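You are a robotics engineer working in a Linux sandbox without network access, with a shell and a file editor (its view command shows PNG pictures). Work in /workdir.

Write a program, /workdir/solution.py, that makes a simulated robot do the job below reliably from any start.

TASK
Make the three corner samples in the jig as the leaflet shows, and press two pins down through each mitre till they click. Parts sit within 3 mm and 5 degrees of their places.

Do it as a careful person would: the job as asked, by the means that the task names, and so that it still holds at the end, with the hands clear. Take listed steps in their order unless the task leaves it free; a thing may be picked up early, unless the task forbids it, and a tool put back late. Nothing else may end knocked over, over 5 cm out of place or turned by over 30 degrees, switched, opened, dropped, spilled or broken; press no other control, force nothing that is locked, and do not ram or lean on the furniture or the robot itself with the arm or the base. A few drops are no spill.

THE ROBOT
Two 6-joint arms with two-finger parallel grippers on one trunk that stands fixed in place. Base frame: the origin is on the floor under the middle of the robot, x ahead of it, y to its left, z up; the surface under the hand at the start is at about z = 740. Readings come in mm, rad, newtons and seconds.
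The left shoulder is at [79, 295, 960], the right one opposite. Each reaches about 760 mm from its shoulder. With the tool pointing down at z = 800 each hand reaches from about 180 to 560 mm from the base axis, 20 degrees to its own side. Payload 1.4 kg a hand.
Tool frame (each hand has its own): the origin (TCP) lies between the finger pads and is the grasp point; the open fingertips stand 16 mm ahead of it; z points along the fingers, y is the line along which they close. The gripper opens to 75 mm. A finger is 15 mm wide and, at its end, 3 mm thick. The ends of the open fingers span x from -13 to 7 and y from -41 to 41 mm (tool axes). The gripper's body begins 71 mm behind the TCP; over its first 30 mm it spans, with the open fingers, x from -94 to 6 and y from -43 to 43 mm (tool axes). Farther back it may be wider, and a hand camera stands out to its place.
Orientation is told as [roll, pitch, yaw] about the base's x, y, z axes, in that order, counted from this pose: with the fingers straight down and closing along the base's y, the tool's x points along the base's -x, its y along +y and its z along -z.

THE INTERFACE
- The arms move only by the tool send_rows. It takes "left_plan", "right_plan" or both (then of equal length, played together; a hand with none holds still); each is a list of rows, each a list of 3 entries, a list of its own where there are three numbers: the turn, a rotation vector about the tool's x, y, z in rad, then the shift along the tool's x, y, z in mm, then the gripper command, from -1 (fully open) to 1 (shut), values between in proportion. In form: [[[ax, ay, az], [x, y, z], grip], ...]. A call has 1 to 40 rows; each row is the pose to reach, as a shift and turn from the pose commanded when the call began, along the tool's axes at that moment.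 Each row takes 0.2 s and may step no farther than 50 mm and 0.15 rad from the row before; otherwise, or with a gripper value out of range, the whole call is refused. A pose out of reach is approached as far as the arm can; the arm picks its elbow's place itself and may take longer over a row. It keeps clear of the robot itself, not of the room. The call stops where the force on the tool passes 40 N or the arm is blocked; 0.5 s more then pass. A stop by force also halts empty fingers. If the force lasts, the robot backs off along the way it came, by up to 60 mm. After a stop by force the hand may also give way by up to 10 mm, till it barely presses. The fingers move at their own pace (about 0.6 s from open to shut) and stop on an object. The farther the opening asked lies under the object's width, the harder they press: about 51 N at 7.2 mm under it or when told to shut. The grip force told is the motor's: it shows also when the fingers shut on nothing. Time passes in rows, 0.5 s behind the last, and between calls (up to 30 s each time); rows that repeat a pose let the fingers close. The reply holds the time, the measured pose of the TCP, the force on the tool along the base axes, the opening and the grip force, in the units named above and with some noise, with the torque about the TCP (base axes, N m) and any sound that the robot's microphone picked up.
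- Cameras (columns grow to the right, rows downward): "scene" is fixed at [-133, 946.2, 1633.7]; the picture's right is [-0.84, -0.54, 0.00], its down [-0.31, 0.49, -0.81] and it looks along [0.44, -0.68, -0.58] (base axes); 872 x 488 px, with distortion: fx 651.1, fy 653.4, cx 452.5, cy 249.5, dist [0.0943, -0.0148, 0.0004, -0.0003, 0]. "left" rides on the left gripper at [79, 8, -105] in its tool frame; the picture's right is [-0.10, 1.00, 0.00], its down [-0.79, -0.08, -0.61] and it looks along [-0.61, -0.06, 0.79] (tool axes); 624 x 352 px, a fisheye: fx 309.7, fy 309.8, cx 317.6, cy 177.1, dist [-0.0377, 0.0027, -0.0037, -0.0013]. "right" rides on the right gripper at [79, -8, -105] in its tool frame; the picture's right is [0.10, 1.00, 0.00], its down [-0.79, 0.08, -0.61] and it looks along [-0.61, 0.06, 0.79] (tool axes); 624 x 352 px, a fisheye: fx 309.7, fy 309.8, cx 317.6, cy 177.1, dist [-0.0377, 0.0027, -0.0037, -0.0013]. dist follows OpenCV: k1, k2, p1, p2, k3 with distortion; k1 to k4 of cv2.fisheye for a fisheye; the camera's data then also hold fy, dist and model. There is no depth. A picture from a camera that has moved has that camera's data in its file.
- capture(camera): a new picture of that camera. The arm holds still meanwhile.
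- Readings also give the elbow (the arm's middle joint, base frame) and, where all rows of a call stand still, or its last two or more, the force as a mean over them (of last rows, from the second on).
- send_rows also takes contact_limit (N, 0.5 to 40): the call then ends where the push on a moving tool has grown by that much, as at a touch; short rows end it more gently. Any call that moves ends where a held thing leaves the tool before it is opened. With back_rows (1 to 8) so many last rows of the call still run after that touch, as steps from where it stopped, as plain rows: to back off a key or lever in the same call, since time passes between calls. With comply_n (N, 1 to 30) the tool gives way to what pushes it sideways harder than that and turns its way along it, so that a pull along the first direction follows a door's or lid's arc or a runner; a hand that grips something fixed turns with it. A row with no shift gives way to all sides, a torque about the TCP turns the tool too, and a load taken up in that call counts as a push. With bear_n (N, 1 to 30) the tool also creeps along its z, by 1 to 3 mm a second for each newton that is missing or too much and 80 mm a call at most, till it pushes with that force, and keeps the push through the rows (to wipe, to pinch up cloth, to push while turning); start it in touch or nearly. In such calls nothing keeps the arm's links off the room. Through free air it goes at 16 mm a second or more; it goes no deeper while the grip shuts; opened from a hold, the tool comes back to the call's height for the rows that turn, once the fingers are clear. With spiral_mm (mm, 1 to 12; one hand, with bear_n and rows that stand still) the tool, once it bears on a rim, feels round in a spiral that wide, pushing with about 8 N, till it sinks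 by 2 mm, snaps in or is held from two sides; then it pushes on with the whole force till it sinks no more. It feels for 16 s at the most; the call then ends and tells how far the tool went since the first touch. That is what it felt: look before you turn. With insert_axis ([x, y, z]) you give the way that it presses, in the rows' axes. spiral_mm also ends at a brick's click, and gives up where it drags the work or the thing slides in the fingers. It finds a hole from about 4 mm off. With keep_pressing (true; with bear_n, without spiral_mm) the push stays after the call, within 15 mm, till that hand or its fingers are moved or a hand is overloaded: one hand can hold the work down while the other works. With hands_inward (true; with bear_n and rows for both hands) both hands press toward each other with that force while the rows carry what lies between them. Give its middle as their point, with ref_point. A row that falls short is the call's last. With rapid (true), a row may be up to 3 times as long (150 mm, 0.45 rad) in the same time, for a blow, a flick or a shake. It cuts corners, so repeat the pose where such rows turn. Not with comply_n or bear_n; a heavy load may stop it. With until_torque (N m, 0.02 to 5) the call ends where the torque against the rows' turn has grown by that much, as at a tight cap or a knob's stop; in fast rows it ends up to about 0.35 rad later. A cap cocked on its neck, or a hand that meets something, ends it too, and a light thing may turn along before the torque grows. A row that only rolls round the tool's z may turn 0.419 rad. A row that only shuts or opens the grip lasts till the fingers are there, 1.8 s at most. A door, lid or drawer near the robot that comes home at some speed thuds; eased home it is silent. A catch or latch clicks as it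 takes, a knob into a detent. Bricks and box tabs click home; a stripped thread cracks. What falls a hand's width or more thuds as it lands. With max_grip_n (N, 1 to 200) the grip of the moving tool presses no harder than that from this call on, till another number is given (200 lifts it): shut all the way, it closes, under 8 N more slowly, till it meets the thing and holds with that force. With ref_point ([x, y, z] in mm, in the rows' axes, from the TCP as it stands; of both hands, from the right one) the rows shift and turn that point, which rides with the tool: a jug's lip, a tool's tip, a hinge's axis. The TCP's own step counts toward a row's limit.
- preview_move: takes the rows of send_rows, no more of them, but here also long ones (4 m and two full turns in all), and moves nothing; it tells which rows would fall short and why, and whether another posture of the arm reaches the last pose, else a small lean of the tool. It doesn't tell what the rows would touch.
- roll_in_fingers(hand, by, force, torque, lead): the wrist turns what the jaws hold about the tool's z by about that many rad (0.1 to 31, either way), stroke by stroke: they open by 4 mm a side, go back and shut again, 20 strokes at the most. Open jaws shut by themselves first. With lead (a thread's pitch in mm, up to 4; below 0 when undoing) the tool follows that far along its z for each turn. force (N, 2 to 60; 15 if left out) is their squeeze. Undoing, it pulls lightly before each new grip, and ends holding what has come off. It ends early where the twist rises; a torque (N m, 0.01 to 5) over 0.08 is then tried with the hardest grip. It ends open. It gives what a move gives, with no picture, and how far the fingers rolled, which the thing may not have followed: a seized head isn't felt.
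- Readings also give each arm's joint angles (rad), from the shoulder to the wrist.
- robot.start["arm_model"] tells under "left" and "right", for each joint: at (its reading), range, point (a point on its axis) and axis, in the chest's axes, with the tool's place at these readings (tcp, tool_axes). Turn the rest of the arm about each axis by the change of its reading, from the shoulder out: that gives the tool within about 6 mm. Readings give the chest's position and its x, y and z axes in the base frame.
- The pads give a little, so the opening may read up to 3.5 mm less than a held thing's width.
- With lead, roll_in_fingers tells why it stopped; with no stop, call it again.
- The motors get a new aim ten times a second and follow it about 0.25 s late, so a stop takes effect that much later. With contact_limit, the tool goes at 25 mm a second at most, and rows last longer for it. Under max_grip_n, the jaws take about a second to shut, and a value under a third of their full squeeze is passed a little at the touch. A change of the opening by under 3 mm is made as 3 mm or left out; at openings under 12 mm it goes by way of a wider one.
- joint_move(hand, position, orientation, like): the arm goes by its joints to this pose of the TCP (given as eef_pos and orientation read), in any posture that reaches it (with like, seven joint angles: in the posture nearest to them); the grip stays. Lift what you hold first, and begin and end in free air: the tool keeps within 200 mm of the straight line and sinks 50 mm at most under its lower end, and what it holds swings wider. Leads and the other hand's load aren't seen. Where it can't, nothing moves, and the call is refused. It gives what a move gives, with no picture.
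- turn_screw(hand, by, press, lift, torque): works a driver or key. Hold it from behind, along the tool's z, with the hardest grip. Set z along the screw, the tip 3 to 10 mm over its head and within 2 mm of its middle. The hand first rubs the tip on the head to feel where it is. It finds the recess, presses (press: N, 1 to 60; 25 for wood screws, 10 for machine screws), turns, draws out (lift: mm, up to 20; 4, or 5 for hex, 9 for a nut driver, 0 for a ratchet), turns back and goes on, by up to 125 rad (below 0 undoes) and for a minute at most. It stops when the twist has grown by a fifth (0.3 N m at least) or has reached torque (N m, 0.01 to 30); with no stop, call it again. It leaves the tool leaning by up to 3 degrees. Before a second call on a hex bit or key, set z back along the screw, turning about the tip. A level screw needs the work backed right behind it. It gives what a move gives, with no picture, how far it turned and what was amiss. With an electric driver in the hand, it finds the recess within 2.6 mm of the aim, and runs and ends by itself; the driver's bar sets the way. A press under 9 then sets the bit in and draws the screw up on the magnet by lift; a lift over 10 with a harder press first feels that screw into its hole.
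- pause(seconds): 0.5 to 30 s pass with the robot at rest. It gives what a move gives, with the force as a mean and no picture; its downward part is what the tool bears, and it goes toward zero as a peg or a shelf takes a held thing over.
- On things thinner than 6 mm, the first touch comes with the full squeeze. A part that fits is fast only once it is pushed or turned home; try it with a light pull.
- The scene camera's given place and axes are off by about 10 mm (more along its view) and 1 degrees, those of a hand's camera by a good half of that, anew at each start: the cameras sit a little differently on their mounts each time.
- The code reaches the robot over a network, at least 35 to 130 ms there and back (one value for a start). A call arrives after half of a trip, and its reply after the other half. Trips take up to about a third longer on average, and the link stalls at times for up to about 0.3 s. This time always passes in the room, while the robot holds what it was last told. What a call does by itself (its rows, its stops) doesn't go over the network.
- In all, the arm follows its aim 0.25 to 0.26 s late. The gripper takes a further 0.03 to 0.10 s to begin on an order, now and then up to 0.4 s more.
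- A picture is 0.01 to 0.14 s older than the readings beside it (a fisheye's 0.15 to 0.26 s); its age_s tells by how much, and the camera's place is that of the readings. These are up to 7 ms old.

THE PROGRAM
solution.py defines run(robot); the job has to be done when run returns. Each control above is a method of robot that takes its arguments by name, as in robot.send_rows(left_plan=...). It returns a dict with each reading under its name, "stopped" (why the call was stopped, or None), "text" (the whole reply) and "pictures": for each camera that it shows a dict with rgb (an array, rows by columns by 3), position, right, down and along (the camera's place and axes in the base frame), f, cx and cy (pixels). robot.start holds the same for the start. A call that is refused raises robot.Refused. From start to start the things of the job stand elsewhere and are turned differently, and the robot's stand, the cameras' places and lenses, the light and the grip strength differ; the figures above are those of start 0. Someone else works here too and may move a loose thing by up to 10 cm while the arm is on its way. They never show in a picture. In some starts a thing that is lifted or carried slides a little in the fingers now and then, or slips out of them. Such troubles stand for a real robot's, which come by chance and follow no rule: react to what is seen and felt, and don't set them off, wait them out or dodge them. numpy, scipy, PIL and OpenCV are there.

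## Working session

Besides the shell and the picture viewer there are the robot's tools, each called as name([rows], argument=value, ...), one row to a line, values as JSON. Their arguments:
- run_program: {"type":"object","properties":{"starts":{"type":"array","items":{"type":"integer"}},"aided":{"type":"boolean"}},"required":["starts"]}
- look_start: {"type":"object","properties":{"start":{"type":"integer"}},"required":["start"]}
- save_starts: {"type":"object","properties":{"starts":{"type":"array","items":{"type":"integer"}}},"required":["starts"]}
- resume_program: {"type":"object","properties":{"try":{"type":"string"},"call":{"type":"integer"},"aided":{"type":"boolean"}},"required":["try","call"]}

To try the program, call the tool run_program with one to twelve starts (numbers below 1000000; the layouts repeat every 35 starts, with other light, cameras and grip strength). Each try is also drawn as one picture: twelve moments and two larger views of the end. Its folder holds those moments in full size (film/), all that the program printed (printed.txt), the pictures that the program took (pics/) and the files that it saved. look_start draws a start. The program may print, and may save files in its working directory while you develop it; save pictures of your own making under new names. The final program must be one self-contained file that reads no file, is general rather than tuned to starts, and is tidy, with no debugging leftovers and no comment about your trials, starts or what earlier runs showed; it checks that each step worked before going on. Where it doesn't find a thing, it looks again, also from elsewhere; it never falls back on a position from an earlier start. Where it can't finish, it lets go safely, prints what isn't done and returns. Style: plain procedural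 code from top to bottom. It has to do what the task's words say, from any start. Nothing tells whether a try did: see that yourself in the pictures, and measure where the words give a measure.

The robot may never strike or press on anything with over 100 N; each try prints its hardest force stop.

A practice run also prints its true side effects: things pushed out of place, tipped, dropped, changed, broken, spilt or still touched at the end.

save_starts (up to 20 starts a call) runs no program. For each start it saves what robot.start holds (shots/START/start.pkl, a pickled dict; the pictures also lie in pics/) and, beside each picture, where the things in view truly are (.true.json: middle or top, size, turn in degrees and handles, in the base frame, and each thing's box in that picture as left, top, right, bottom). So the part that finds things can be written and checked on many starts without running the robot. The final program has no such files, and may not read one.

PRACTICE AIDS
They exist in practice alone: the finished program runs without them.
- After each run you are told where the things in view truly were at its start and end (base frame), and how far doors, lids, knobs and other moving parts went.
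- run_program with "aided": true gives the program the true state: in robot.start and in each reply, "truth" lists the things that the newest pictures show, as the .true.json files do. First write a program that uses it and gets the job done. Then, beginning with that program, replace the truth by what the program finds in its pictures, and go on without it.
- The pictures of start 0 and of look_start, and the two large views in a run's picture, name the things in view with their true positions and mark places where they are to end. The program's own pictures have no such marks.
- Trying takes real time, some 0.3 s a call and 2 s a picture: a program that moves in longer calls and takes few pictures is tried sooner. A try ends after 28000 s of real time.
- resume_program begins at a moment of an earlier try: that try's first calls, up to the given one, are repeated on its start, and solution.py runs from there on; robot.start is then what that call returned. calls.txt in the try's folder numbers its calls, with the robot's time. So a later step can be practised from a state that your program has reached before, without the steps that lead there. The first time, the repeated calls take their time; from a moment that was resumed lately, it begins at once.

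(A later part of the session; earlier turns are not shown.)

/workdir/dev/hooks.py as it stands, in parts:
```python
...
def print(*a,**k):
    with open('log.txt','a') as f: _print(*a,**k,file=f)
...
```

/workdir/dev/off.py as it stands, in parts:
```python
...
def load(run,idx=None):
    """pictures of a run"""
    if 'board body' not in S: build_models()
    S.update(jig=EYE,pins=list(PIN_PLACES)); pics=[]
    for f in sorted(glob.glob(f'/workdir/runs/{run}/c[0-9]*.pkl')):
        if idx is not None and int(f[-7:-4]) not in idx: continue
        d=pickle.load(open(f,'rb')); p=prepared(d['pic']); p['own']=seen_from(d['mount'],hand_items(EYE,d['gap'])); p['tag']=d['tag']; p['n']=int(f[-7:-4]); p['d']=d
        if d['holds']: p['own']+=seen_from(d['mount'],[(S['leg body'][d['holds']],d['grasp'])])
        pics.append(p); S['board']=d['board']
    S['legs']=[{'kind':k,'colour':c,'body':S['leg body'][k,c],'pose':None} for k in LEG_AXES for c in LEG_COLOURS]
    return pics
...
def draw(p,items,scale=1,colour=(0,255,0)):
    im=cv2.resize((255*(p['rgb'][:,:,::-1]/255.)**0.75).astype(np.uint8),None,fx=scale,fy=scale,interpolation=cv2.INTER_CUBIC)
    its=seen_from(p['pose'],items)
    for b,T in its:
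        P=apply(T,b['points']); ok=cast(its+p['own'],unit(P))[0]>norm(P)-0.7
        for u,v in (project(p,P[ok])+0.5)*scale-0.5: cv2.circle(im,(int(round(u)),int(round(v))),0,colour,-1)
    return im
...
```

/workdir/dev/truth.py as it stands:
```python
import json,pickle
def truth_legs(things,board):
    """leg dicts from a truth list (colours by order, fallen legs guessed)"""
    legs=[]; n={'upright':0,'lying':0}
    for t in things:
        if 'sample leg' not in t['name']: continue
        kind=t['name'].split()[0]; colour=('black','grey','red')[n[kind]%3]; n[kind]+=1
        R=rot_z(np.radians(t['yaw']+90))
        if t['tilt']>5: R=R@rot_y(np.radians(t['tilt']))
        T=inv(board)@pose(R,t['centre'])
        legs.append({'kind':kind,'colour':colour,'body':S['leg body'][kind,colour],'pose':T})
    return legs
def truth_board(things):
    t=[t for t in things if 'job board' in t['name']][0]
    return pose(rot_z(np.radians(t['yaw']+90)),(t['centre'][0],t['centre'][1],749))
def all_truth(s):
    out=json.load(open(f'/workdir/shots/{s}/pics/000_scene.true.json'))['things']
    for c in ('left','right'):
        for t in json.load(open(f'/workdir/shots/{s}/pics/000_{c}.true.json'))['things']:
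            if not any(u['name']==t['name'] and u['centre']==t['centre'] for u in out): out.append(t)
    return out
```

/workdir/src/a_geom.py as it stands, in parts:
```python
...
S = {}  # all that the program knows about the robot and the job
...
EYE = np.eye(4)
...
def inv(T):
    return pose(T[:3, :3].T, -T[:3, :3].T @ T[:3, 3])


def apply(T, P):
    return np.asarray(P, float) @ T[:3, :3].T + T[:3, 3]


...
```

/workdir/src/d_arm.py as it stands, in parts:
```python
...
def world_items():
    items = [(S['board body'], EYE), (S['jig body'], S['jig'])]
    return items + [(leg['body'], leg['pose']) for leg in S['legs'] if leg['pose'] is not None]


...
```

```bash
cd /workdir && grep -n "^lying" runs/022_start111/log.txt | cut -c1-170; awk '/^lying/{n++} n>=1' runs/022_start111/log.txt | cut -c1-150 | head -60; cat mp.py
```

```text
93:lying red t 454 right n1 c5.1 w18 skew0.0 from [-155.  -89.   35.] [-0.11 -0.13 -0.98] to [  57. -137.  125.] [ 0.17  0.17 -0.97] seat1.5
112:lying red t 793 None
113:lying grey t 793 left n1 c7.8 w18 skew0.0 from [-94.  26.  35.] [ 0.    0.17 -0.98] to [ 52.   2. 127.] [ 0.34 -0.17 -0.93] seat3.0
130:lying grey t 960 None
131:lying black t 960 left n1 c5.8 w18 skew0.0 from [-155. -176.   34.] [ 0.5  -0.04 -0.87] to [ 57. 140. 124.] [ 0.15 -0.5  -0.85] seat1.5
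157:lying black t 1336 None
lying red t 454 right n1 c5.1 w18 skew0.0 from [-155.  -89.   35.] [-0.11 -0.13 -0.98] to [  57. -137.  125.] [ 0.17  0.17 -0.97] seat1.5
  leg 75 0.35 92 [ -0.3  -0.6  -0.1   0.2  -1.5 -11.3]
  leg 76 0.42 93 [-0.   0.1 -0.2 -0.6 -2.   0.1]
  gap 17.1 [ 0.5  0.7 -1.   0.1 -6.5  2.7]
  slid? 0.32 0.33
  grasp 77 0.32 62 [ 1.4  0.1 -2.3 -0.9 33.2  5.8]
  grasp 78 0.52 50 [-0.1  0.   0.1 -0.3  0.4  1.9]
  grasp 79 0.45 60 [ 0.5 -0.2 -1.  -2.2 15.8 -4.1]
  above [-0.3  0.3 -0.7 -3.7  0.8 -2. ]
  down -1.5 [  1.5   1.7   4.    8.8 -10.    4.5] [2.4 1.  2.3]
  grasp 80 0.43 61 [-0.   0.1  0.   0.2  5.2 -0. ]
  sits 81 [0.18 0.05 0.09 0.05 0.18] [-0.3  0.1 -2.5  1.6 -1.7 -0.9]
 found 1 85 missing [('lying', 'red')]
 found 1 87 missing [('lying', 'red')]
 found 0.7 89 missing [('lying', 'red')]
 found 0.5 93 missing [('lying', 'red')]
 found 0.2 96 missing [('lying', 'red')]
 found 0 100 missing [('lying', 'red')]
 found 0 104 missing [('lying', 'red')]
lying red t 793 None
lying grey t 793 left n1 c7.8 w18 skew0.0 from [-94.  26.  35.] [ 0.    0.17 -0.98] to [ 52.   2. 127.] [ 0.34 -0.17 -0.93] seat3.0
  leg 109 0.70 94 [ 0.2 -0.2  0.2 -0.9  1.7  4.8]
  leg 110 0.59 94 [-0.2  0.6  0.1  2.   0.8 -0.3]
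  gap 17.1 [-0.7 -0.6  1.  -9.2 12.2  1.8]
  slid? 0.48 0.45
  grasp 111 0.48 55 [-0.4  0.2 -2.8  1.6 55.3  6.2]
  grasp 112 0.48 63 [ 0.3 -0.1  0.1 -0.6 38.8  4.5]
  grasp 113 0.52 66 [-0.   0.1  0.2  0.5 -5.3 -1.4]
  above [-0.6  0.3 -1.1  7.7  6.7  5.7]
  down -1.5 [ 0.2 -1.5  1.5  0.9  0.7  1.5] [-0.6  0.5  1.3]
  grasp 114 0.53 67 [ 0.   0.   0.1 -0.   1.1 -1.5]
  sits 115 [0.26 0.23 0.02 0.04 0.21] [-0.5  0.1 -6.4 -5.5 -4.1  2.6]
 found 1 119 missing [('lying', 'red')]
 found 1 121 missing [('lying', 'red')]
 found 0.7 122 missing [('lying', 'red')]
 found 0.5 126 missing [('lying', 'red')]
 found 0.2 130 missing []
lying grey t 960 None
lying black t 960 left n1 c5.8 w18 skew0.0 from [-155. -176.   34.] [ 0.5  -0.04 -0.87] to [ 57. 140. 124.] [ 0.15 -0.5  -0.85] seat1.5
  leg 131 0.49 94 [  0.1  -0.   -0.3 -12.5   6.9 -16.6]
  leg 132 0.49 115 [  0.5  -0.4  -0.6 -18.8   0.1   9.1]
  gap 17.3 [-0.9 -0.2 -0.1 -4.6 -0.7 -0.9]
  grasp 133 0.53 73 [ -1.8   0.2   1.   -0.1 -12.  -10.9]
  slid? 0.52 0.55
  grasp 134 0.52 75 [ 0.5 -0.2  1.8  0.7 34.8 -8. ]
  slid? 0.29 0.38
  grasp 135 0.38 73 [ 1.6  0.3 -3.1 -3.  22.9 -5.2]
  above [-0.4  0.3 -1.2  2.   1.7 -5.5]
  down -1.5 [ 0.4 -0.9  6.3 -2.5 -5.4  0.4] [-0.1  1.9  3.2]
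  slid? 0.29 0.30
  grasp 136 0.29 64 [-0.5  0.1  0.7  7.3 -8.7  0.6]
  grasp 137 0.34 64 [-0.4  0.   0.5  0.8 -7.  -2.3]
  grasp 138 0.31 64 [0.1 0.1 0.2 7.8 2.1 9.2]
  above [ 0.3 -1.9  1.5  4.2 -2.5 -3.2]
  down -1.5 [-0.3  0.8 -2.1  3.6  4.3 -0.3] [-0.4 -0.7  0.3]
  grasp 139 0.34 59 [ 0.1 -0.1 -0.5 -3.6 -5.9 -6.8]
  sits 140 [0.06 0.08 0.04 0.03 0.25] [  -1.     1.     6.1  -80.1 -223.6    3.9]
 found 1 144 missing [('lying', 'black')]
 found 1 146 missing [('lying', 'black')]
 found 0.7 147 missing [('lying', 'black')]
import sys,cv2,numpy as np,pickle
# mp.py out cols scale run idx...   (pictures turned upright)
out=sys.argv[1]; cols=int(sys.argv[2]); sc=float(sys.argv[3]); run=sys.argv[4]
ims=[]; crop=None
for f in sys.argv[5:]:
    if ',' in f: crop=list(map(int,f.split(','))); continue
    d=pickle.load(open(f'{run}/c{int(f):03d}.pkl','rb')); im=d['pic']['rgb'][:,:,::-1]
    if crop: im=im[crop[1]:crop[3],crop[0]:crop[2]]
    im=(255*(im/255.)**0.75).astype(np.uint8)
    im=cv2.resize(np.ascontiguousarray(im[::-1,::-1]),None,fx=sc,fy=sc,interpolation=cv2.INTER_CUBIC if sc>1 else cv2.INTER_AREA)
    cv2.putText(im,f+' '+d['tag'],(3,14),0,0.5,(0,255,255),1); ims.append(im)
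h=max(i.shape[0] for i in ims); w=max(i.shape[1] for i in ims)
rows=(len(ims)+cols-1)//cols
M=np.zeros((rows*h,cols*w,3),np.uint8)
for k,i in enumerate(ims): M[k//cols*h:k//cols*h+i.shape[0],k%cols*w:k%cols*w+i.shape[1]]=i
cv2.imwrite(out,M)
```

```bash
cd /workdir && cat > ov.py <<'EOF'
# ov.py cols scale run[:idx,idx..] ... : pictures (upright) with the believed model drawn on
exec(open('/workdir/dev/off.py').read())
cols=int(sys.argv[1]); sc=float(sys.argv[2]); ims=[]; crop=None; plain=False
for a in sys.argv[3:]:
    if a=='plain': plain=True; continue
    if a=='lines': plain=False; continue
    if ':' not in a: crop=list(map(int,a.split(','))); continue
    run,idx=a.split(':'); run=os.path.basename(glob.glob('/workdir/runs/'+run+'*')[0]) if '_' in run else run
    for n in map(int,idx.split(',')):
        p=load(run,[n])[0]; d=p['d']
        items=[(S['board body'],EYE),(S['jig body'],EYE)]+[(S['leg body'][k,c],T) for k,c,T in d['legs'] if T is not None]
        if d['holds']: items.append((S['leg body'][d['holds']],p['tool']@d['grasp'])); p['own']=p['own'][:-1]
        im=draw(p,[] if plain else items,sc)[::-1,::-1]
        if crop: im=im[int(crop[1]*sc):int(crop[3]*sc),int(crop[0]*sc):int(crop[2]*sc)]
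        im=np.ascontiguousarray(im); cv2.putText(im,'%s %d'%(run[-3:],n),(3,14),0,0.5,(0,255,255),1); ims.append(im)
h=max(i.shape[0] for i in ims); w=max(i.shape[1] for i in ims); M=np.zeros(((len(ims)+cols-1)//cols*h,cols*w,3),np.uint8)
for k,i in enumerate(ims): M[k//cols*h:k//cols*h+i.shape[0],k%cols*w:k%cols*w+i.shape[1]]=i
cv2.imwrite('/workdir/tmp/o.png',M)
EOF
python ov.py 2 1.25 022_start111:79,81,113,115,139,140
```

```text
(no output)
```

View /workdir/tmp/o.png

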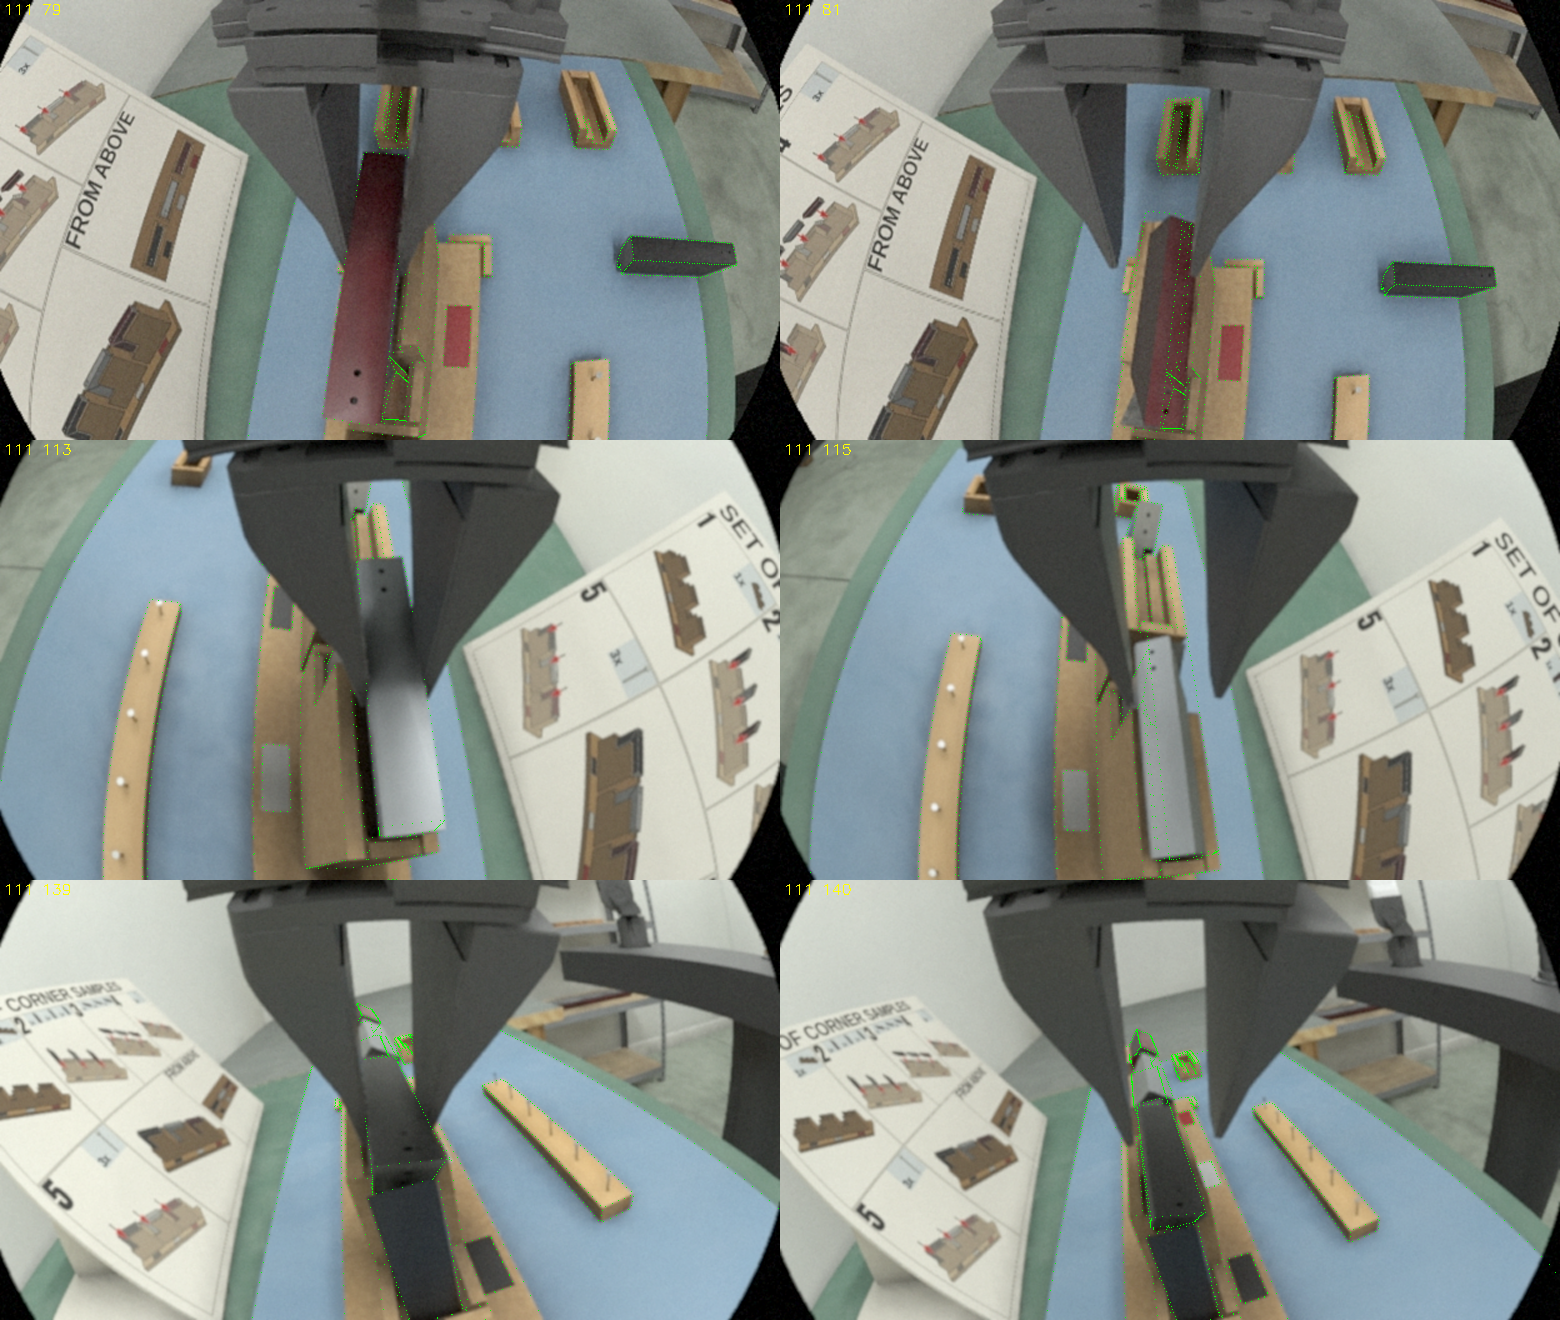

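```bash
cd /workdir && cat > tr.py <<'EOF'
# tr.py run name idx.. : truth (board frame) of things in pictures
exec(open('/workdir/dev/off.py').read())
run=sys.argv[1]; th=all_truth(int(run.split('start')[1])%35); B=inv(truth_board(th))
for n in map(int,sys.argv[3:]):
    d=pickle.load(open(f'/workdir/runs/{run}/c{n:03d}.pkl','rb'))
    print(n,[(apply(B,t['centre']).round().tolist(),t['yaw'],t['tilt']) for t in d['truth'] if sys.argv[2] in t['name']])
EOF
python tr.py 022_start111 lying 79 80 81 113 114 115 138 139 140; python - <<'EOF'
exec(open('/workdir/dev/off.py').read())
from collections import defaultdict
d=defaultdict(list)
for s in range(35):
    b=truth_board(all_truth(s)); d[b[0,3]].append((s,int(b[1,3])))
for k in sorted(d): print(k,d[k])
EOF
for s in 105 108 109; do echo == $s; grep "^lying\|^upright\|sits\|LOST\|STOP\|REFUSED" runs/022_start$s/log.txt | cut -c1-140 | uniq | head -24; done
```

```text
79 [([-140.0, -178.0, 15.0], -5.0, 0), ([-94.0, 29.0, 15.0], 88.0, 0), ([58.0, -123.0, 118.0], -90.0, 10)]
80 [([-140.0, -178.0, 15.0], -5.0, 0), ([-94.0, 29.0, 15.0], 88.0, 0), ([61.0, -124.0, 107.0], -90.0, 10)]
81 [([-140.0, -178.0, 15.0], -5.0, 0), ([-94.0, 29.0, 15.0], 88.0, 0), ([58.0, -125.0, 101.0], -90.0, 38)]
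113 [([-140.0, -178.0, 15.0], -5.0, 0), ([57.0, -2.0, 117.0], -88.0, 20), ([58.0, -125.0, 101.0], -90.0, 38)]
114 [([-140.0, -178.0, 15.0], -5.0, 0), ([59.0, -1.0, 109.0], -87.0, 20), ([58.0, -125.0, 101.0], -90.0, 38)]
115 [([-140.0, -178.0, 15.0], -5.0, 0), ([58.0, 0.0, 101.0], -90.0, 36), ([58.0, -125.0, 101.0], -90.0, 37)]
138 [([57.0, 122.0, 118.0], -91.0, 11), ([58.0, -1.0, 101.0], -90.0, 36), ([58.0, -125.0, 101.0], -90.0, 37)]
139 [([58.0, 125.0, 104.0], -90.0, 11), ([58.0, -1.0, 101.0], -90.0, 36), ([58.0, -125.0, 101.0], -90.0, 37)]
140 [([58.0, 125.0, 103.0], -90.0, 14), ([58.0, -1.0, 101.0], -90.0, 36), ([58.0, -125.0, 101.0], -90.0, 37)]
380.0 [(15, -32), (19, -82), (23, -132), (25, 18), (28, 18), (32, 18)]
430.0 [(2, -82), (5, 68), (17, -32), (24, -32), (26, 18), (27, -32), (30, -132)]
480.0 [(0, 68), (1, -82), (7, 18), (8, 68), (9, -82), (10, 68), (21, -132), (22, -82), (33, -32)]
530.0 [(3, -132), (4, 68), (6, 18), (11, -32), (13, -182), (16, 68), (18, 18), (20, -32), (29, 68), (31, -82), (34, -32)]
580.0 [(12, -32), (14, 68)]
== 105
upright red t 64 left n1 c6.0 w18 skew0.0 from [148. 269.  77.] [ 0.49 -0.59 -0.64] to [ 60. -80. 119.] [ 0.   -0.77 -0.64] seat0.9
  sits 21 [0.45 0.24 0.31 0.2  0.28] [ 0.  -0.2 -0.1  3.9  0.6  0.1]
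upright grey t 119 left n1 c4.2 w18 skew0.0 from [-104.  132.   70.] [ 0.45 -0.23 -0.87] to [60. 42. 89.] [ 0.   -0.5  -0.87] seat0.2
upright grey t 197 left n1 c4.2 w18 skew0.0 from [ 45. 240.  70.] [ 0.5   0.01 -0.87] to [60. 42. 89.] [ 0.   -0.5  -0.87] seat0.2
  sits 43 [0.1  0.06 0.04 0.04 0.12] [ 0.  -0.1  2.6  5.3  0.4 -0.2]
upright grey t 479 None
upright black t 479 left n1 c3.5 w18 skew0.0 from [-150.  334.   71.] [ 0.08 -0.15 -0.98] to [ 60. 164.  82.] [ 0.   -0.17 -0.98] seat0.0
  sits 76 [0.1  0.12 0.01 0.11 0.42] [  2.3   0.4   3.7 -13.1  45.2 -28.5]
upright black t 514 left n1 c5.2 w18 skew0.0 from [ 64. 165.  86.] [-0.05 -0.19 -0.98] to [ 60. 164.  82.] [ 0.   -0.17 -0.98] seat0.0
  sits 83 [0.1  0.13 0.03 0.11 0.37] [  2.5   0.3   3.6 -19.   56.3 -10.5]
upright black t 539 left n1 c5.3 w18 skew0.0 from [ 64. 167.  85.] [-0.06 -0.36 -0.93] to [ 60. 166.  82.] [ 0.   -0.34 -0.94] seat0.0
upright black t 606 left n1 c3.5 w18 skew0.0 from [-117.  183.   71.] [-0.15 -0.09 -0.98] to [ 60. 164.  82.] [ 0.   -0.17 -0.98] seat0.0
upright black t 667 left n1 c3.6 w18 skew0.0 from [-118.   58.   73.] [-0.15  0.08 -0.99] to [ 60. 164.  82.] [ 0.   -0.17 -0.98] seat0.0
upright black t 737 left n1 c3.5 w18 skew0.0 from [-118.  119.   71.] [-0.15  0.09 -0.98] to [ 60. 164.  82.] [ 0.   -0.17 -0.98] seat0.0
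upright black t 799 left n1 c3.7 w18 skew0.0 from [-118.   58.   74.] [-0.15  0.08 -0.99] to [ 60. 164.  82.] [ 0.   -0.17 -0.98] seat0.0
upright black t 862 left n1 c3.5 w18 skew0.0 from [-117.  238.   71.] [-0.17  0.   -0.98] to [ 60. 164.  82.] [ 0.   -0.17 -0.98] seat0.0
lying red t 926 right n1 c5.3 w18 skew0.0 from [-133. -164.   34.] [-0.34  0.04 -0.94] to [  60. -129.  122.] [ 0.    0.34 -0.94] seat0.5
  sits 183 [0.05 0.1  0.12 0.39 0.46] [ 4.3 -0.   7.2 23.9 -9.8  7. ]
lying red t 973 right n1 c5.4 w18 skew0.0 from [  65. -151.  121.] [ 0.    0.52 -0.85] to [  60. -151.  121.] [ 0.    0.5  -0.87] seat0.5
lying red t 1048 right n1 c4.9 w18 skew0.0 from [-124. -108.   54.] [ 0.08 -0.28 -0.96] to [  60. -139.  122.] [ 0.    0.34 -0.94] seat0.5
lying red t 1293 right n1 c5.0 w18 skew0.0 from [-133. -100.   34.] [ 0.17 -0.29 -0.94] to [  60. -149.  122.] [ 0.    0.34 -0.94] seat0.5
lying red t 1432 left n3 c16.8 w30 skew0.0 from [-110.   -1.   22.] [-0.  0. -1.] to [-27. 274.  22.] [-0.  0. -1.] rest
lying red t 1481 left n3 c17.2 w30 skew0.0 from [-30. 261.  19.] [ 0.   -0.01 -1.  ] to [-28. 260.  22.] [ 0. -0. -1.] rest
lying red t 1508 left n2 c12.6 w30 skew0.0 from [-33. 225.  20.] [ 0.04  0.5  -0.87] to [-41. 240.  66.] [ 0.87 -0.   -0.5 ] rest
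== 108
upright red t 73 left n2 c9.0 w18 skew0.0 from [ 32. 339.  61.] [ 0.21 -0.27 -0.94] to [-121.  179.   61.] [ 0.17  0.3  -0.94] rest
upright red t 123 right n1 c5.7 w30 skew0.0 from [-127.  184.   71.] [ 0.3  -0.17 -0.94] to [ 55. -90. 112.] [ 0.34  0.   -0.94] seat0.9
  sits 27 [0.49 0.28 0.24 0.2  0.22] [ 0.2 -0.5 -0.5 -1.1  4.4  1.9]
upright grey t 163 left n2 c10.3 w30 skew0.0 from [142. 347.  54.] [ 0.63 -0.12 -0.77] to [-128.  184.   54.] [ 0.56 -0.32 -0.77] rest
upright grey t 202 right n1 c5.8 w30 skew0.0 from [-125.  184.   70.] [ 0.43 -0.25 -0.87] to [ 53.  35. 111.] [ 0.5   0.   -0.87] seat0.9
  STOP right stopped in row 7 (right hand): the held thing left the tool; the commanded pose is now the measured one stopped in row 7 (right
  LOST 0.0 stopped in row 7 (right hand): the held thing left the tool; the commanded pose is now the measured one
upright grey t 263 left n2 c11.0 w30 skew0.0 from [-152.  184.   18.] [ 0.68 -0.35 -0.64] to [-115.  128.   53.] [-0.32 -0.56 -0.77] rest
upright grey t 315 right n1 c5.7 w30 skew0.0 from [-123.  116.   70.] [ 0.26  0.43 -0.87] to [ 53.  35. 111.] [ 0.5   0.   -0.87] seat0.9
upright grey t 383 right n1 c5.7 w30 skew0.0 from [-125. -180.   70.] [ 0.5   0.   -0.87] to [ 53.  35. 111.] [ 0.5   0.   -0.87] seat0.9
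upright grey t 426 right n1 c5.7 w30 skew0.0 from [-126. -179.   70.] [ 0.5  -0.01 -0.87] to [ 53.  35. 111.] [ 0.5   0.   -0.87] seat0.9
upright grey t 476 right n1 c5.7 w30 skew0.0 from [-124. -179.   70.] [ 0.5   0.   -0.87] to [ 53.  35. 111.] [ 0.5   0.   -0.87] seat0.9
upright grey t 522 right n1 c5.7 w30 skew0.0 from [-126. -180.   70.] [ 0.5   0.01 -0.87] to [ 53.  35. 111.] [ 0.5   0.   -0.87] seat0.9
upright black t 565 left n2 c9.1 w18 skew0.0 from [-90. 374.  61.] [ 0.  0. -1.] to [-119.  242.   61.] [ 0.  0. -1.] rest
upright black t 604 left n1 c6.1 w30 skew0.0 from [-127.  247.   69.] [ 0.56 -0.32 -0.77] to [ 52. 160. 110.] [ 0.64  0.   -0.77] seat0.9
upright black t 637 left n1 c6.1 w30 skew0.0 from [-118.  244.   69.] [ 0.56 -0.32 -0.77] to [ 52. 160. 110.] [ 0.64  0.   -0.77] seat0.9
  sits 116 [0.04 0.06 0.07 0.06 0.07] [ 0.   0.1  0.9 -2.5 -0.2 -0.7]
upright black t 720 left n1 c6.1 w30 skew0.0 from [ 11. 184.  80.] [ 0.63 -0.13 -0.76] to [ 52. 160. 110.] [ 0.64  0.   -0.77] seat0.9
  sits 127 [0.04 0.04 0.05 0.04 0.11] [-0.  -0.3  0.4 -2.9 -0.2  0.6]
upright black t 809 left n1 c6.1 w30 skew0.0 from [ 16. 180.  79.] [ 0.73 -0.25 -0.64] to [ 54. 160. 109.] [ 0.77  0.   -0.64] seat0.9
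upright black t 849 left n1 c6.1 w30 skew0.0 from [-116.  244.   67.] [ 0.66 -0.38 -0.64] to [ 54. 160. 109.] [ 0.77  0.   -0.64] seat0.9
  sits 144 [0.02 0.06 0.04 0.04 0.1 ] [ 0.   0.2 -0.5 -1.   0.  -0.1]
upright black t 926 left n2 c11.6 w30 skew0.0 from [-10. 163.  44.] [ 0.44  0.01 -0.9 ] to [-121.  118.   22.] [-0.08 -0.15 -0.98] rest
upright black t 977 left n1 c7.6 w30 skew0.0 from [-110.  136.   20.] [-0.24 -0.44 -0.87] to [ 49. 160. 107.] [ 0.87  0.   -0.5 ] seat0.9
== 109
upright red t 62 left n2 c9.0 w18 skew0.0 from [-85. 416.  61.] [ 0.  0. -1.] to [-121.  121.   61.] [-0.  0. -1.] rest
upright red t 114 right n1 c5.9 w30 skew0.0 from [-122.  114.   65.] [ 0.33  0.56 -0.77] to [ 56. -90. 110.] [ 0.64  0.   -0.77] seat0.9
upright red t 155 right n1 c5.9 w30 skew0.0 from [-124. -181.   69.] [ 0.56  0.32 -0.77] to [ 56. -90. 110.] [ 0.64  0.   -0.77] seat0.9
upright red t 217 right n1 c5.9 w30 skew0.0 from [-124. -180.   69.] [ 0.56  0.31 -0.77] to [ 56. -90. 110.] [ 0.64  0.   -0.77] seat0.9
upright red t 280 right n1 c5.9 w30 skew0.0 from [-121. -181.   69.] [ 0.56  0.31 -0.77] to [ 56. -90. 110.] [ 0.64  0.   -0.77] seat0.9
upright red t 342 right n1 c5.9 w30 skew0.0 from [-123. -181.   69.] [ 0.56  0.31 -0.77] to [ 56. -90. 110.] [ 0.64  0.   -0.77] seat0.9
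  sits 78 [0.51 0.29 0.28 0.26 0.26] [ 0.  -0.7 -0.4 -1.5  2.4  2.5]
upright grey t 371 left n2 c8.7 w18 skew0.0 from [-97. 174.  61.] [-0.  0. -1.] to [-30. 242.  61.] [ 0.  0. -1.] rest
upright grey t 405 left n1 c5.7 w30 skew0.0 from [-39. 240.  70.] [ 0.5  -0.   -0.87] to [ 53.  35. 111.] [ 0.5   0.   -0.87] seat0.9
upright grey t 441 left n1 c5.7 w30 skew0.0 from [-126.    2.   70.] [ 0.43 -0.26 -0.87] to [ 53.  35. 111.] [ 0.5   0.   -0.87] seat0.9
upright grey t 466 left n1 c5.7 w30 skew0.0 from [ 42. 240.  70.] [ 0.5   0.   -0.87] to [ 53.  35. 111.] [ 0.5   0.   -0.87] seat0.9
upright grey t 507 left n1 c5.7 w30 skew0.0 from [ 46. 240.  70.] [ 0.5   0.   -0.87] to [ 53.  35. 111.] [ 0.5   0.   -0.87] seat0.9
upright grey t 545 left n1 c5.7 w30 skew0.0 from [ 45. 240.  70.] [ 0.5   0.   -0.87] to [ 53.  35. 111.] [ 0.5   0.   -0.87] seat0.9
upright grey t 587 left n1 c5.7 w30 skew0.0 from [ 44. 239.  70.] [ 0.5   0.   -0.87] to [ 53.  35. 111.] [ 0.5   0.   -0.87] seat0.9
upright grey t 610 left n1 c5.7 w30 skew0.0 from [ 44. 240.  70.] [ 0.5   0.01 -0.87] to [ 53.  35. 111.] [ 0.5   0.   -0.87] seat0.9
upright black t 644 left n2 c10.0 w18 skew0.0 from [152. 278.  57.] [ 0.65 -0.41 -0.64] to [-40. 240.  57.] [ 0.77 -0.   -0.64] rest
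upright black t 672 left n1 c5.7 w30 skew0.0 from [-27. 234.  70.] [-0.    0.5  -0.87] to [ 53. 160. 111.] [ 0.5   0.   -0.87] seat0.9
  sits 154 [0.54 0.38 0.32 0.28 0.26] [-0.1 -0.5 -0.3 -3.7 -5.1 -2.7]
lying red t 705 right n1 c11.6 w18 skew5.1 from [ 145. -267.   32.] [ 0.44  0.5  -0.74] to [  57. -142.  123.] [ 0.13  0.64 -0.75] seat1.5
  sits 161 [0.1  0.04 0.22 0.05 0.28] [   2.2   -3.9   -3.9 -210.6 -199.     2. ]
lying red t 845 right n1 c7.9 w18 skew0.0 from [ 49. -99. 118.] [ 0.5   0.35 -0.79] to [ 52. -98. 127.] [ 0.32  0.34 -0.88] seat3.0
  sits 176 [0.2  0.16 0.18 0.03 0.14] [-0.4  0.  -4.6 -3.3 -2.4  2. ]
lying red t 922 None
lying grey t 922 left n1 c5.5 w18 skew0.0 from [-146.   46.   34.] [ 0.23  0.26 -0.94] to [ 57.  14. 124.] [ 0.16 -0.34 -0.93] seat1.5
```

```bash
cd /workdir && python tr.py 022_start105 jig 1 20 30 43 60 76 83 120 183; python tr.py 022_start105 upright 41 42 43 74 75 76;  python ov.py 2 1.25 022_start105:41,43,74,76 022_start110:18,19
```

```text
41 [([-148.0, 330.0, 50.0], -60.0, 0), ([57.0, 37.0, 114.0], -90.0, 1), ([60.0, -89.0, 65.0], -91.0, 4)]
42 [([-148.0, 330.0, 50.0], -60.0, 0), ([57.0, 37.0, 69.0], -90.0, 2), ([56.0, -88.0, 67.0], -91.0, 1)]
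43 [([-148.0, 330.0, 50.0], -60.0, 0), ([62.0, 35.0, 65.0], -91.0, 4), ([60.0, -89.0, 65.0], -91.0, 4)]
74 [([59.0, 167.0, 112.0], -90.0, 0), ([62.0, 35.0, 65.0], -91.0, 4), ([60.0, -89.0, 65.0], -91.0, 4)]
75 [([59.0, 162.0, 63.0], -90.0, 1), ([58.0, 36.0, 65.0], -91.0, 1), ([56.0, -88.0, 67.0], -91.0, 1)]
76 [([62.0, 161.0, 65.0], -91.0, 3), ([61.0, 35.0, 65.0], -91.0, 4), ([60.0, -89.0, 65.0], -91.0, 4)]Traceback (most recent call last):
  File "/workdir/tr.py", line 6, in <module>
    print(n,[(apply(B,t['centre']).round().tolist(),t['yaw'],t['tilt']) for t in d['truth'] if sys.argv[2] in t['name']])
                                                                                 ~^^^^^^^^^
TypeError: 'NoneType' object is not iterable
```

View /workdir/tmp/o.png

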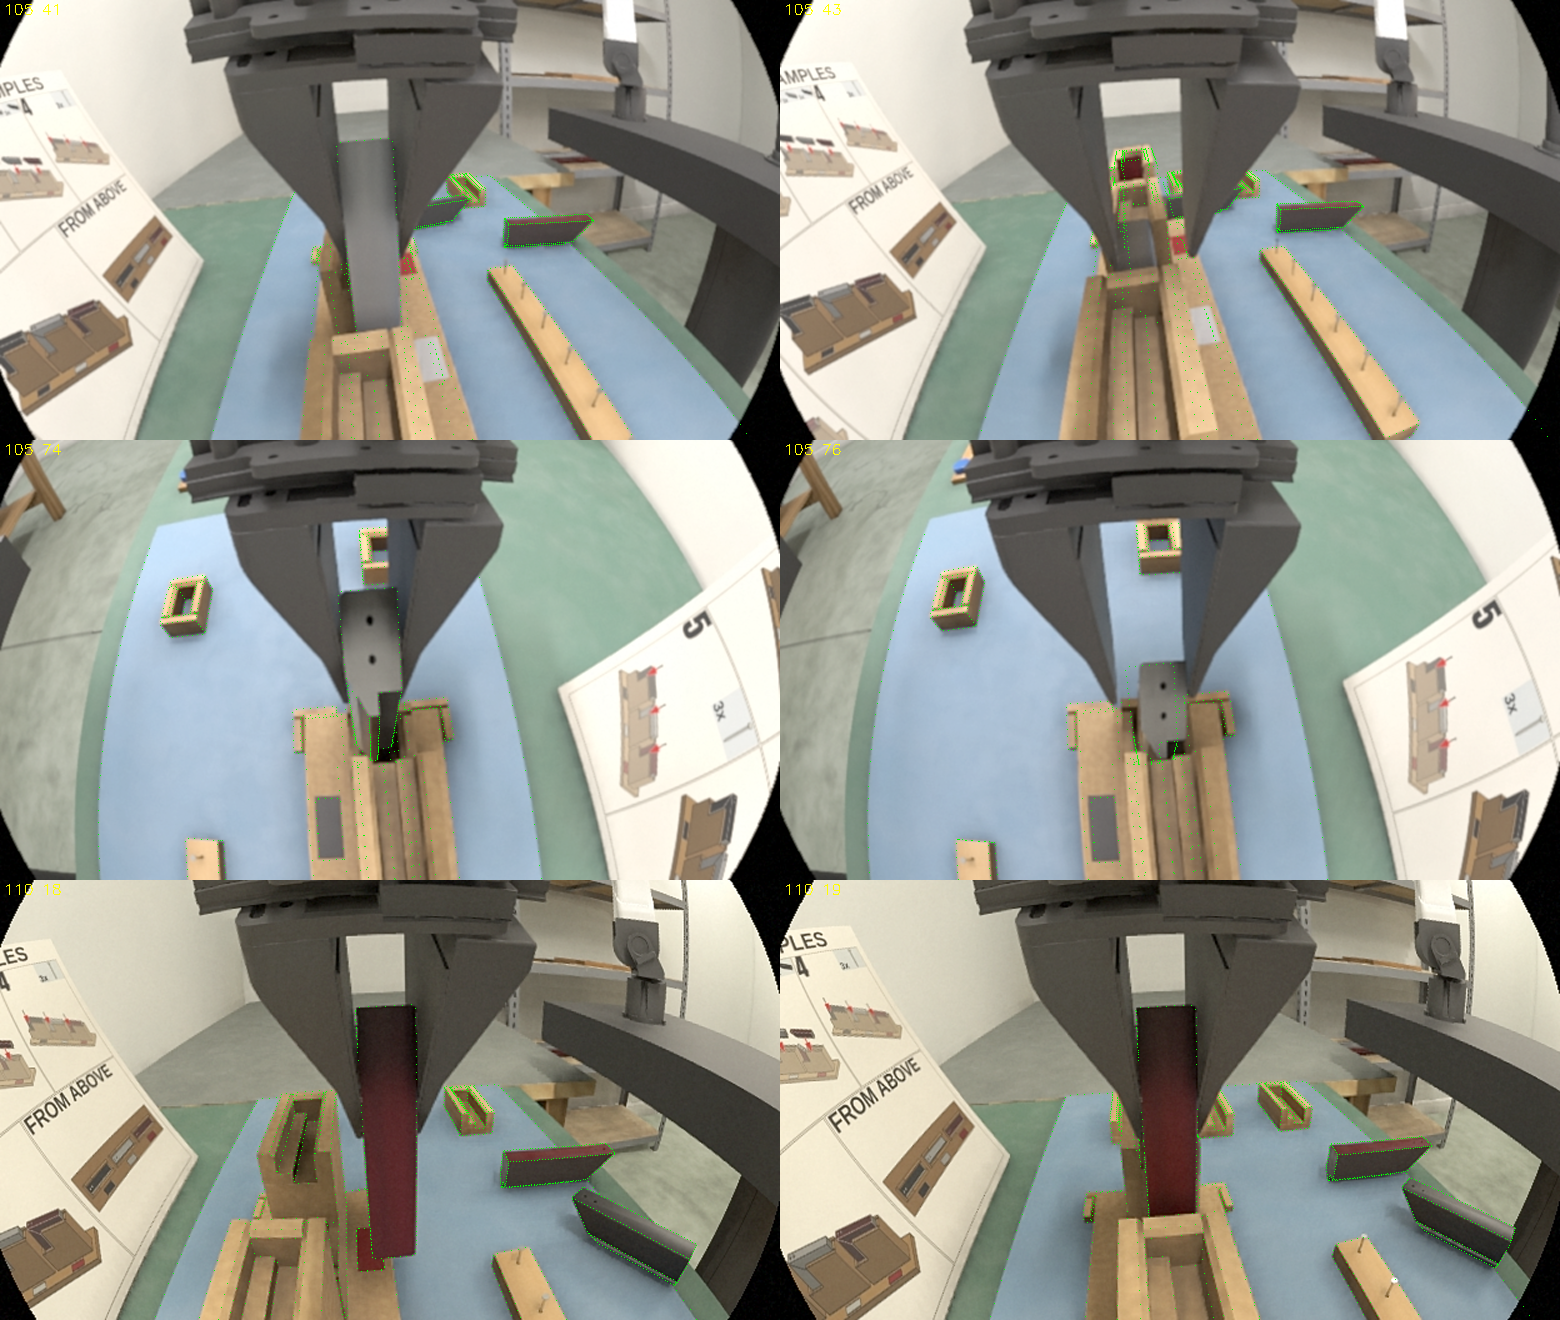

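```bash
cd /workdir && awk '/^upright red t 114/{p=1} /^upright red t 217/{p=0} p' runs/022_start109/log.txt | cut -c1-120 | grep -v slid; echo; awk '/^upright grey t 202/{p=1} /^upright grey t 383/{p=0} p' runs/022_start108/log.txt | cut -c1-150| grep -v slid;  awk '/^upright black t 637/{p=1} /^upright black t 720/{p=0} p' runs/022_start108/log.txt | cut -c1-150| grep -v slid
```

```text
upright red t 114 right n1 c5.9 w30 skew0.0 from [-122.  114.   65.] [ 0.33  0.56 -0.77] to [ 56. -90. 110.] [ 0.64  0. 
  leg 21 0.49 155 [ -0.2   5.5   0.9  -2.9  18.6 -64.4]
  leg 22 0.41 119 [-1.3 -2.5  0.5 -1.1  0.6 29.9]
  gap 29.4 [  0.4   0.1  -0.6   7.4 -14.2  -5.4]
  grasp 23 0.52 121 [-0.7 -0.1 -2.8 -7.6  6.4 -0.2]
  other destination
  grasp 24 0.53 119 [ 0.  -0.   0.1 -3.5  0.1 -1.2]
  above [ 0.2 -1.  -1.3  1.7  4.5 -3. ]
  down -1.5 [-2.1  0.8 -0.8  2.6  1.5  1. ] [0.6 0.1 1.9]
  grasp 25 0.49 108 [-0.   0.1 -0.2 -1.7 -7.9 -2.4]
  rests 26 0.65 132 [ 1.4  0.6 -0.5 -6.3  4.8 -9.7]
upright red t 155 right n1 c5.9 w30 skew0.0 from [-124. -181.   69.] [ 0.56  0.32 -0.77] to [ 56. -90. 110.] [ 0.64  0. 
  leg 27 0.59 148 [-1.3 -0.8 -0.6 -0.6  0.6  6.7]
  leg 28 0.62 127 [ 0.7  0.4 -0.1  0.4 -1.5  2.3]
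  gap 29.1 [ 1.6 -1.4 -0.7  2.8 -8.3 -4.7]
  grasp 29 0.56 120 [ 0.2 -0.  -0.2 -3.7 11.8 10.6]
  grasp 30 0.45 115 [-0.4 -0.1  0.6  2.6 10.6  0.3]
  grasp 31 0.45 114 [ 0.5  0.1 -0.8 -3.7 -6.1 -2.6]
  above [ -0.1  -0.9  -0.    2.4  -0.5 -12. ]
  down -1.5 [  1.8   0.4  11.   -3.4 -13.    0.3] [-1.4  0.3  8.3]
  grasp 32 0.35 92 [-0.1 -0.  -0.5  0.3 13.3 -2.5]
  grasp 33 0.44 117 [-0.6 -0.   1.7  1.5  4.1  3.5]
  grasp 34 0.43 111 [ 0.2  0.1 -1.2 -4.4 10.6 -3.6]
  above [ -0.5   0.9   0.5 -11.6   0.7   0.3]
  down -1.5 [  0.6   0.2  10.8  -8.  -13.    0.1] [-3.6 -1.   7.6]
  grasp 35 0.34 87 [-0.4  0.  -0.9 -0.8 28.2 -6.2]
  grasp 36 0.52 97 [ -0.   -0.    1.6  -1.4 -15.8   4.8]
  grasp 37 0.50 93 [  0.8   0.1  -0.7  -0.4 -27.8  -1.6]
  above [ 0.1  0.5  0.9 -5.8  1.   1.3]
  down -1.5 [ 1.2  0.7 11.3 -4.1 -9.4 -1.4] [-1.7 -0.5  8.8]
  grasp 38 0.36 85 [ 0.2 -0.1 -0.8  1.2  3.5 -1.7]
  other destination
  grasp 39 0.51 119 [-0.1 -0.   0.7  2.  -2.9  7.4]
  above [ 0.4  0.2  0.5 -0.4 -5.9 -0.1]
  down -1.5 [-1.3  1.2 -0.6  3.6 -3.2  2. ] [-1.4  0.4  1. ]
  grasp 40 0.52 105 [ -0.1  -0.   -0.    1.4 -10.    1.4]
  rests 41 0.66 131 [  1.3   1.   -0.5  -5.9  10.  -14.4]

upright grey t 202 right n1 c5.8 w30 skew0.0 from [-125.  184.   70.] [ 0.43 -0.25 -0.87] to [ 53.  35. 111.] [ 0.5   0.   -0.87] seat0.9
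  leg 34 0.42 134 [-1.1  0.8 -0.3 -1.5 -0.  26.6]
  leg 35 0.50 114 [ 1.  -0.6 -0.3 -1.7 -2.2  4.4]
  gap 29.0 [-0.2  0.4  0.3  1.8  0.2 -1.9]
  grasp 36 0.40 109 [ 0.3 -0.5  0.2 -1.1 14.7  3.7]
  STOP right stopped in row 7 (right hand): the held thing left the tool; the commanded pose is now the measured one stopped in row 7 (right hand): th
  LOST 0.0 stopped in row 7 (right hand): the held thing left the tool; the commanded pose is now the measured one
 found 1 40 missing []
upright grey t 263 left n2 c11.0 w30 skew0.0 from [-152.  184.   18.] [ 0.68 -0.35 -0.64] to [-115.  128.   53.] [-0.32 -0.56 -0.77] rest
  leg 41 0.33 100 [ 0.2  0.3 -0.4 -1.   3.   3.7]
  leg 42 0.33 74 [-0.3 -0.1  0.2  1.7 -5.9 -0.3]
  gap 29.4 [  3.    0.5  -1.8  -0.7 -10.   18.7]
  grasp 43 0.25 60 [  0.3  -0.3  -0.   -7.1  15.5 -12. ]
  grasp 44 0.58 60 [  0.9  -0.1  -1.6 -11.7   7.1  -7. ]
  above [ 2.4  1.6 -1.8  1.8  4.7 -0.6]
  down -1.5 [  1.1   1.9   1.9 -12.    6.7   3.2] [-0.1  0.2  4.1]
  grasp 45 0.57 61 [ 0.1  0.2 -0.1 -1.9 -1.7  0.7]
  rests 46 0.73 149 [  0.1  -0.2  -1.1   4.4  -7.5 -13.7]
upright grey t 315 right n1 c5.7 w30 skew0.0 from [-123.  116.   70.] [ 0.26  0.43 -0.87] to [ 53.  35. 111.] [ 0.5   0.   -0.87] seat0.9
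  leg 47 0.56 136 [ 0.1 -0.4 -0.2  0.6 -2.4 14.2]
  leg 48 0.48 123 [ 0.1  0.3 -0.1 -2.1  2.6 -1.8]
  gap 29.0 [ 0.3 -0.8 -0.2 -1.3  6.6 -0.2]
  grasp 49 0.53 104 [-1.8 -0.6  0.9 -1.   4.6 -3.8]
  grasp 50 0.42 99 [-0.5  0.1 -1.1 -2.6 34.1  1.1]
  grasp 51 0.46 96 [ -0.1  -0.1   2.1   4.4 -18.3   4.5]
  above [-0.5  0.4  0.7 -2.9 -3.9 -2.4]
  down -1.5 [  0.8   0.4   9.9  -5.4 -14.    4.6] [-2.7  1.7  6.2]
  grasp 52 0.33 69 [ 0.   0.  -0.3  0.5 -7.   5.6]
  grasp 53 0.41 97 [ 0.8  0.  -1.2  1.  -3.  -1.4]
  grasp 54 0.46 94 [-0.5 -0.1  1.1 -0.5  6.8  0.6]
  above [-0.7  0.3 -0.6 -0.4  1.1 -5.8]
  down -1.5 [  1.    0.   10.4  -6.  -10.    3.1] [-1.7 -0.1  7.6]
  grasp 55 0.35 79 [-0.9 -0.  -3.7  2.5 66.8 -1.4]
  other destination
  grasp 56 0.39 92 [-1.2  0.1  1.7 -8.2 20.6 -6.7]
  above [-1.3 -1.5 -0.7  4.7  0.6 -3.5]
  down -1.5 [-1.3 -0.3  1.8  0.8  4.6 -0.8] [-3.5  0.2 12. ]
  grasp 57 0.37 76 [ -0.6   0.1   0.6   3.   28.7 -10.7]
  rests 58 0.58 105 [  3.    0.1  -2.9   7.6 -38.1   2.5]
upright black t 637 left n1 c6.1 w30 skew0.0 from [-118.  244.   69.] [ 0.56 -0.32 -0.77] to [ 52. 160. 110.] [ 0.64  0.   -0.77] seat0.9
  leg 110 0.55 127 [-1.3  1.  -0.4 -3.5 -3.7 -9.5]
  leg 111 0.58 135 [ 0.4 -0.4 -0.2  0.4 -3.3 -1.9]
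  gap 29.4 [ 2.8  2.1 -1.6 -5.7 -7.   6.7]
  grasp 112 0.62 116 [ 0.1 -0.6  0.1  6.   4.8 -8.2]
  grasp 113 0.66 104 [-0.   0.  -0.1  0.3  1.8 -0.6]
  grasp 114 0.67 104 [ 0.2  0.  -0.1 -0.8 -2.5  0.4]
  above [-21.   10.  -18.   44.4  99.1  -9.3]
  down -1.5 [-22.7   9.9 -12.   38.4  96.2  -8. ] [-3.8  1.3  2.2]
  grasp 115 0.65 100 [ 0.2  0.  -0.2 -0.3 -1.7  1. ]
  sits 116 [0.04 0.06 0.07 0.06 0.07] [ 0.   0.1  0.9 -2.5 -0.2 -0.7]
 found 1 120 missing []
```

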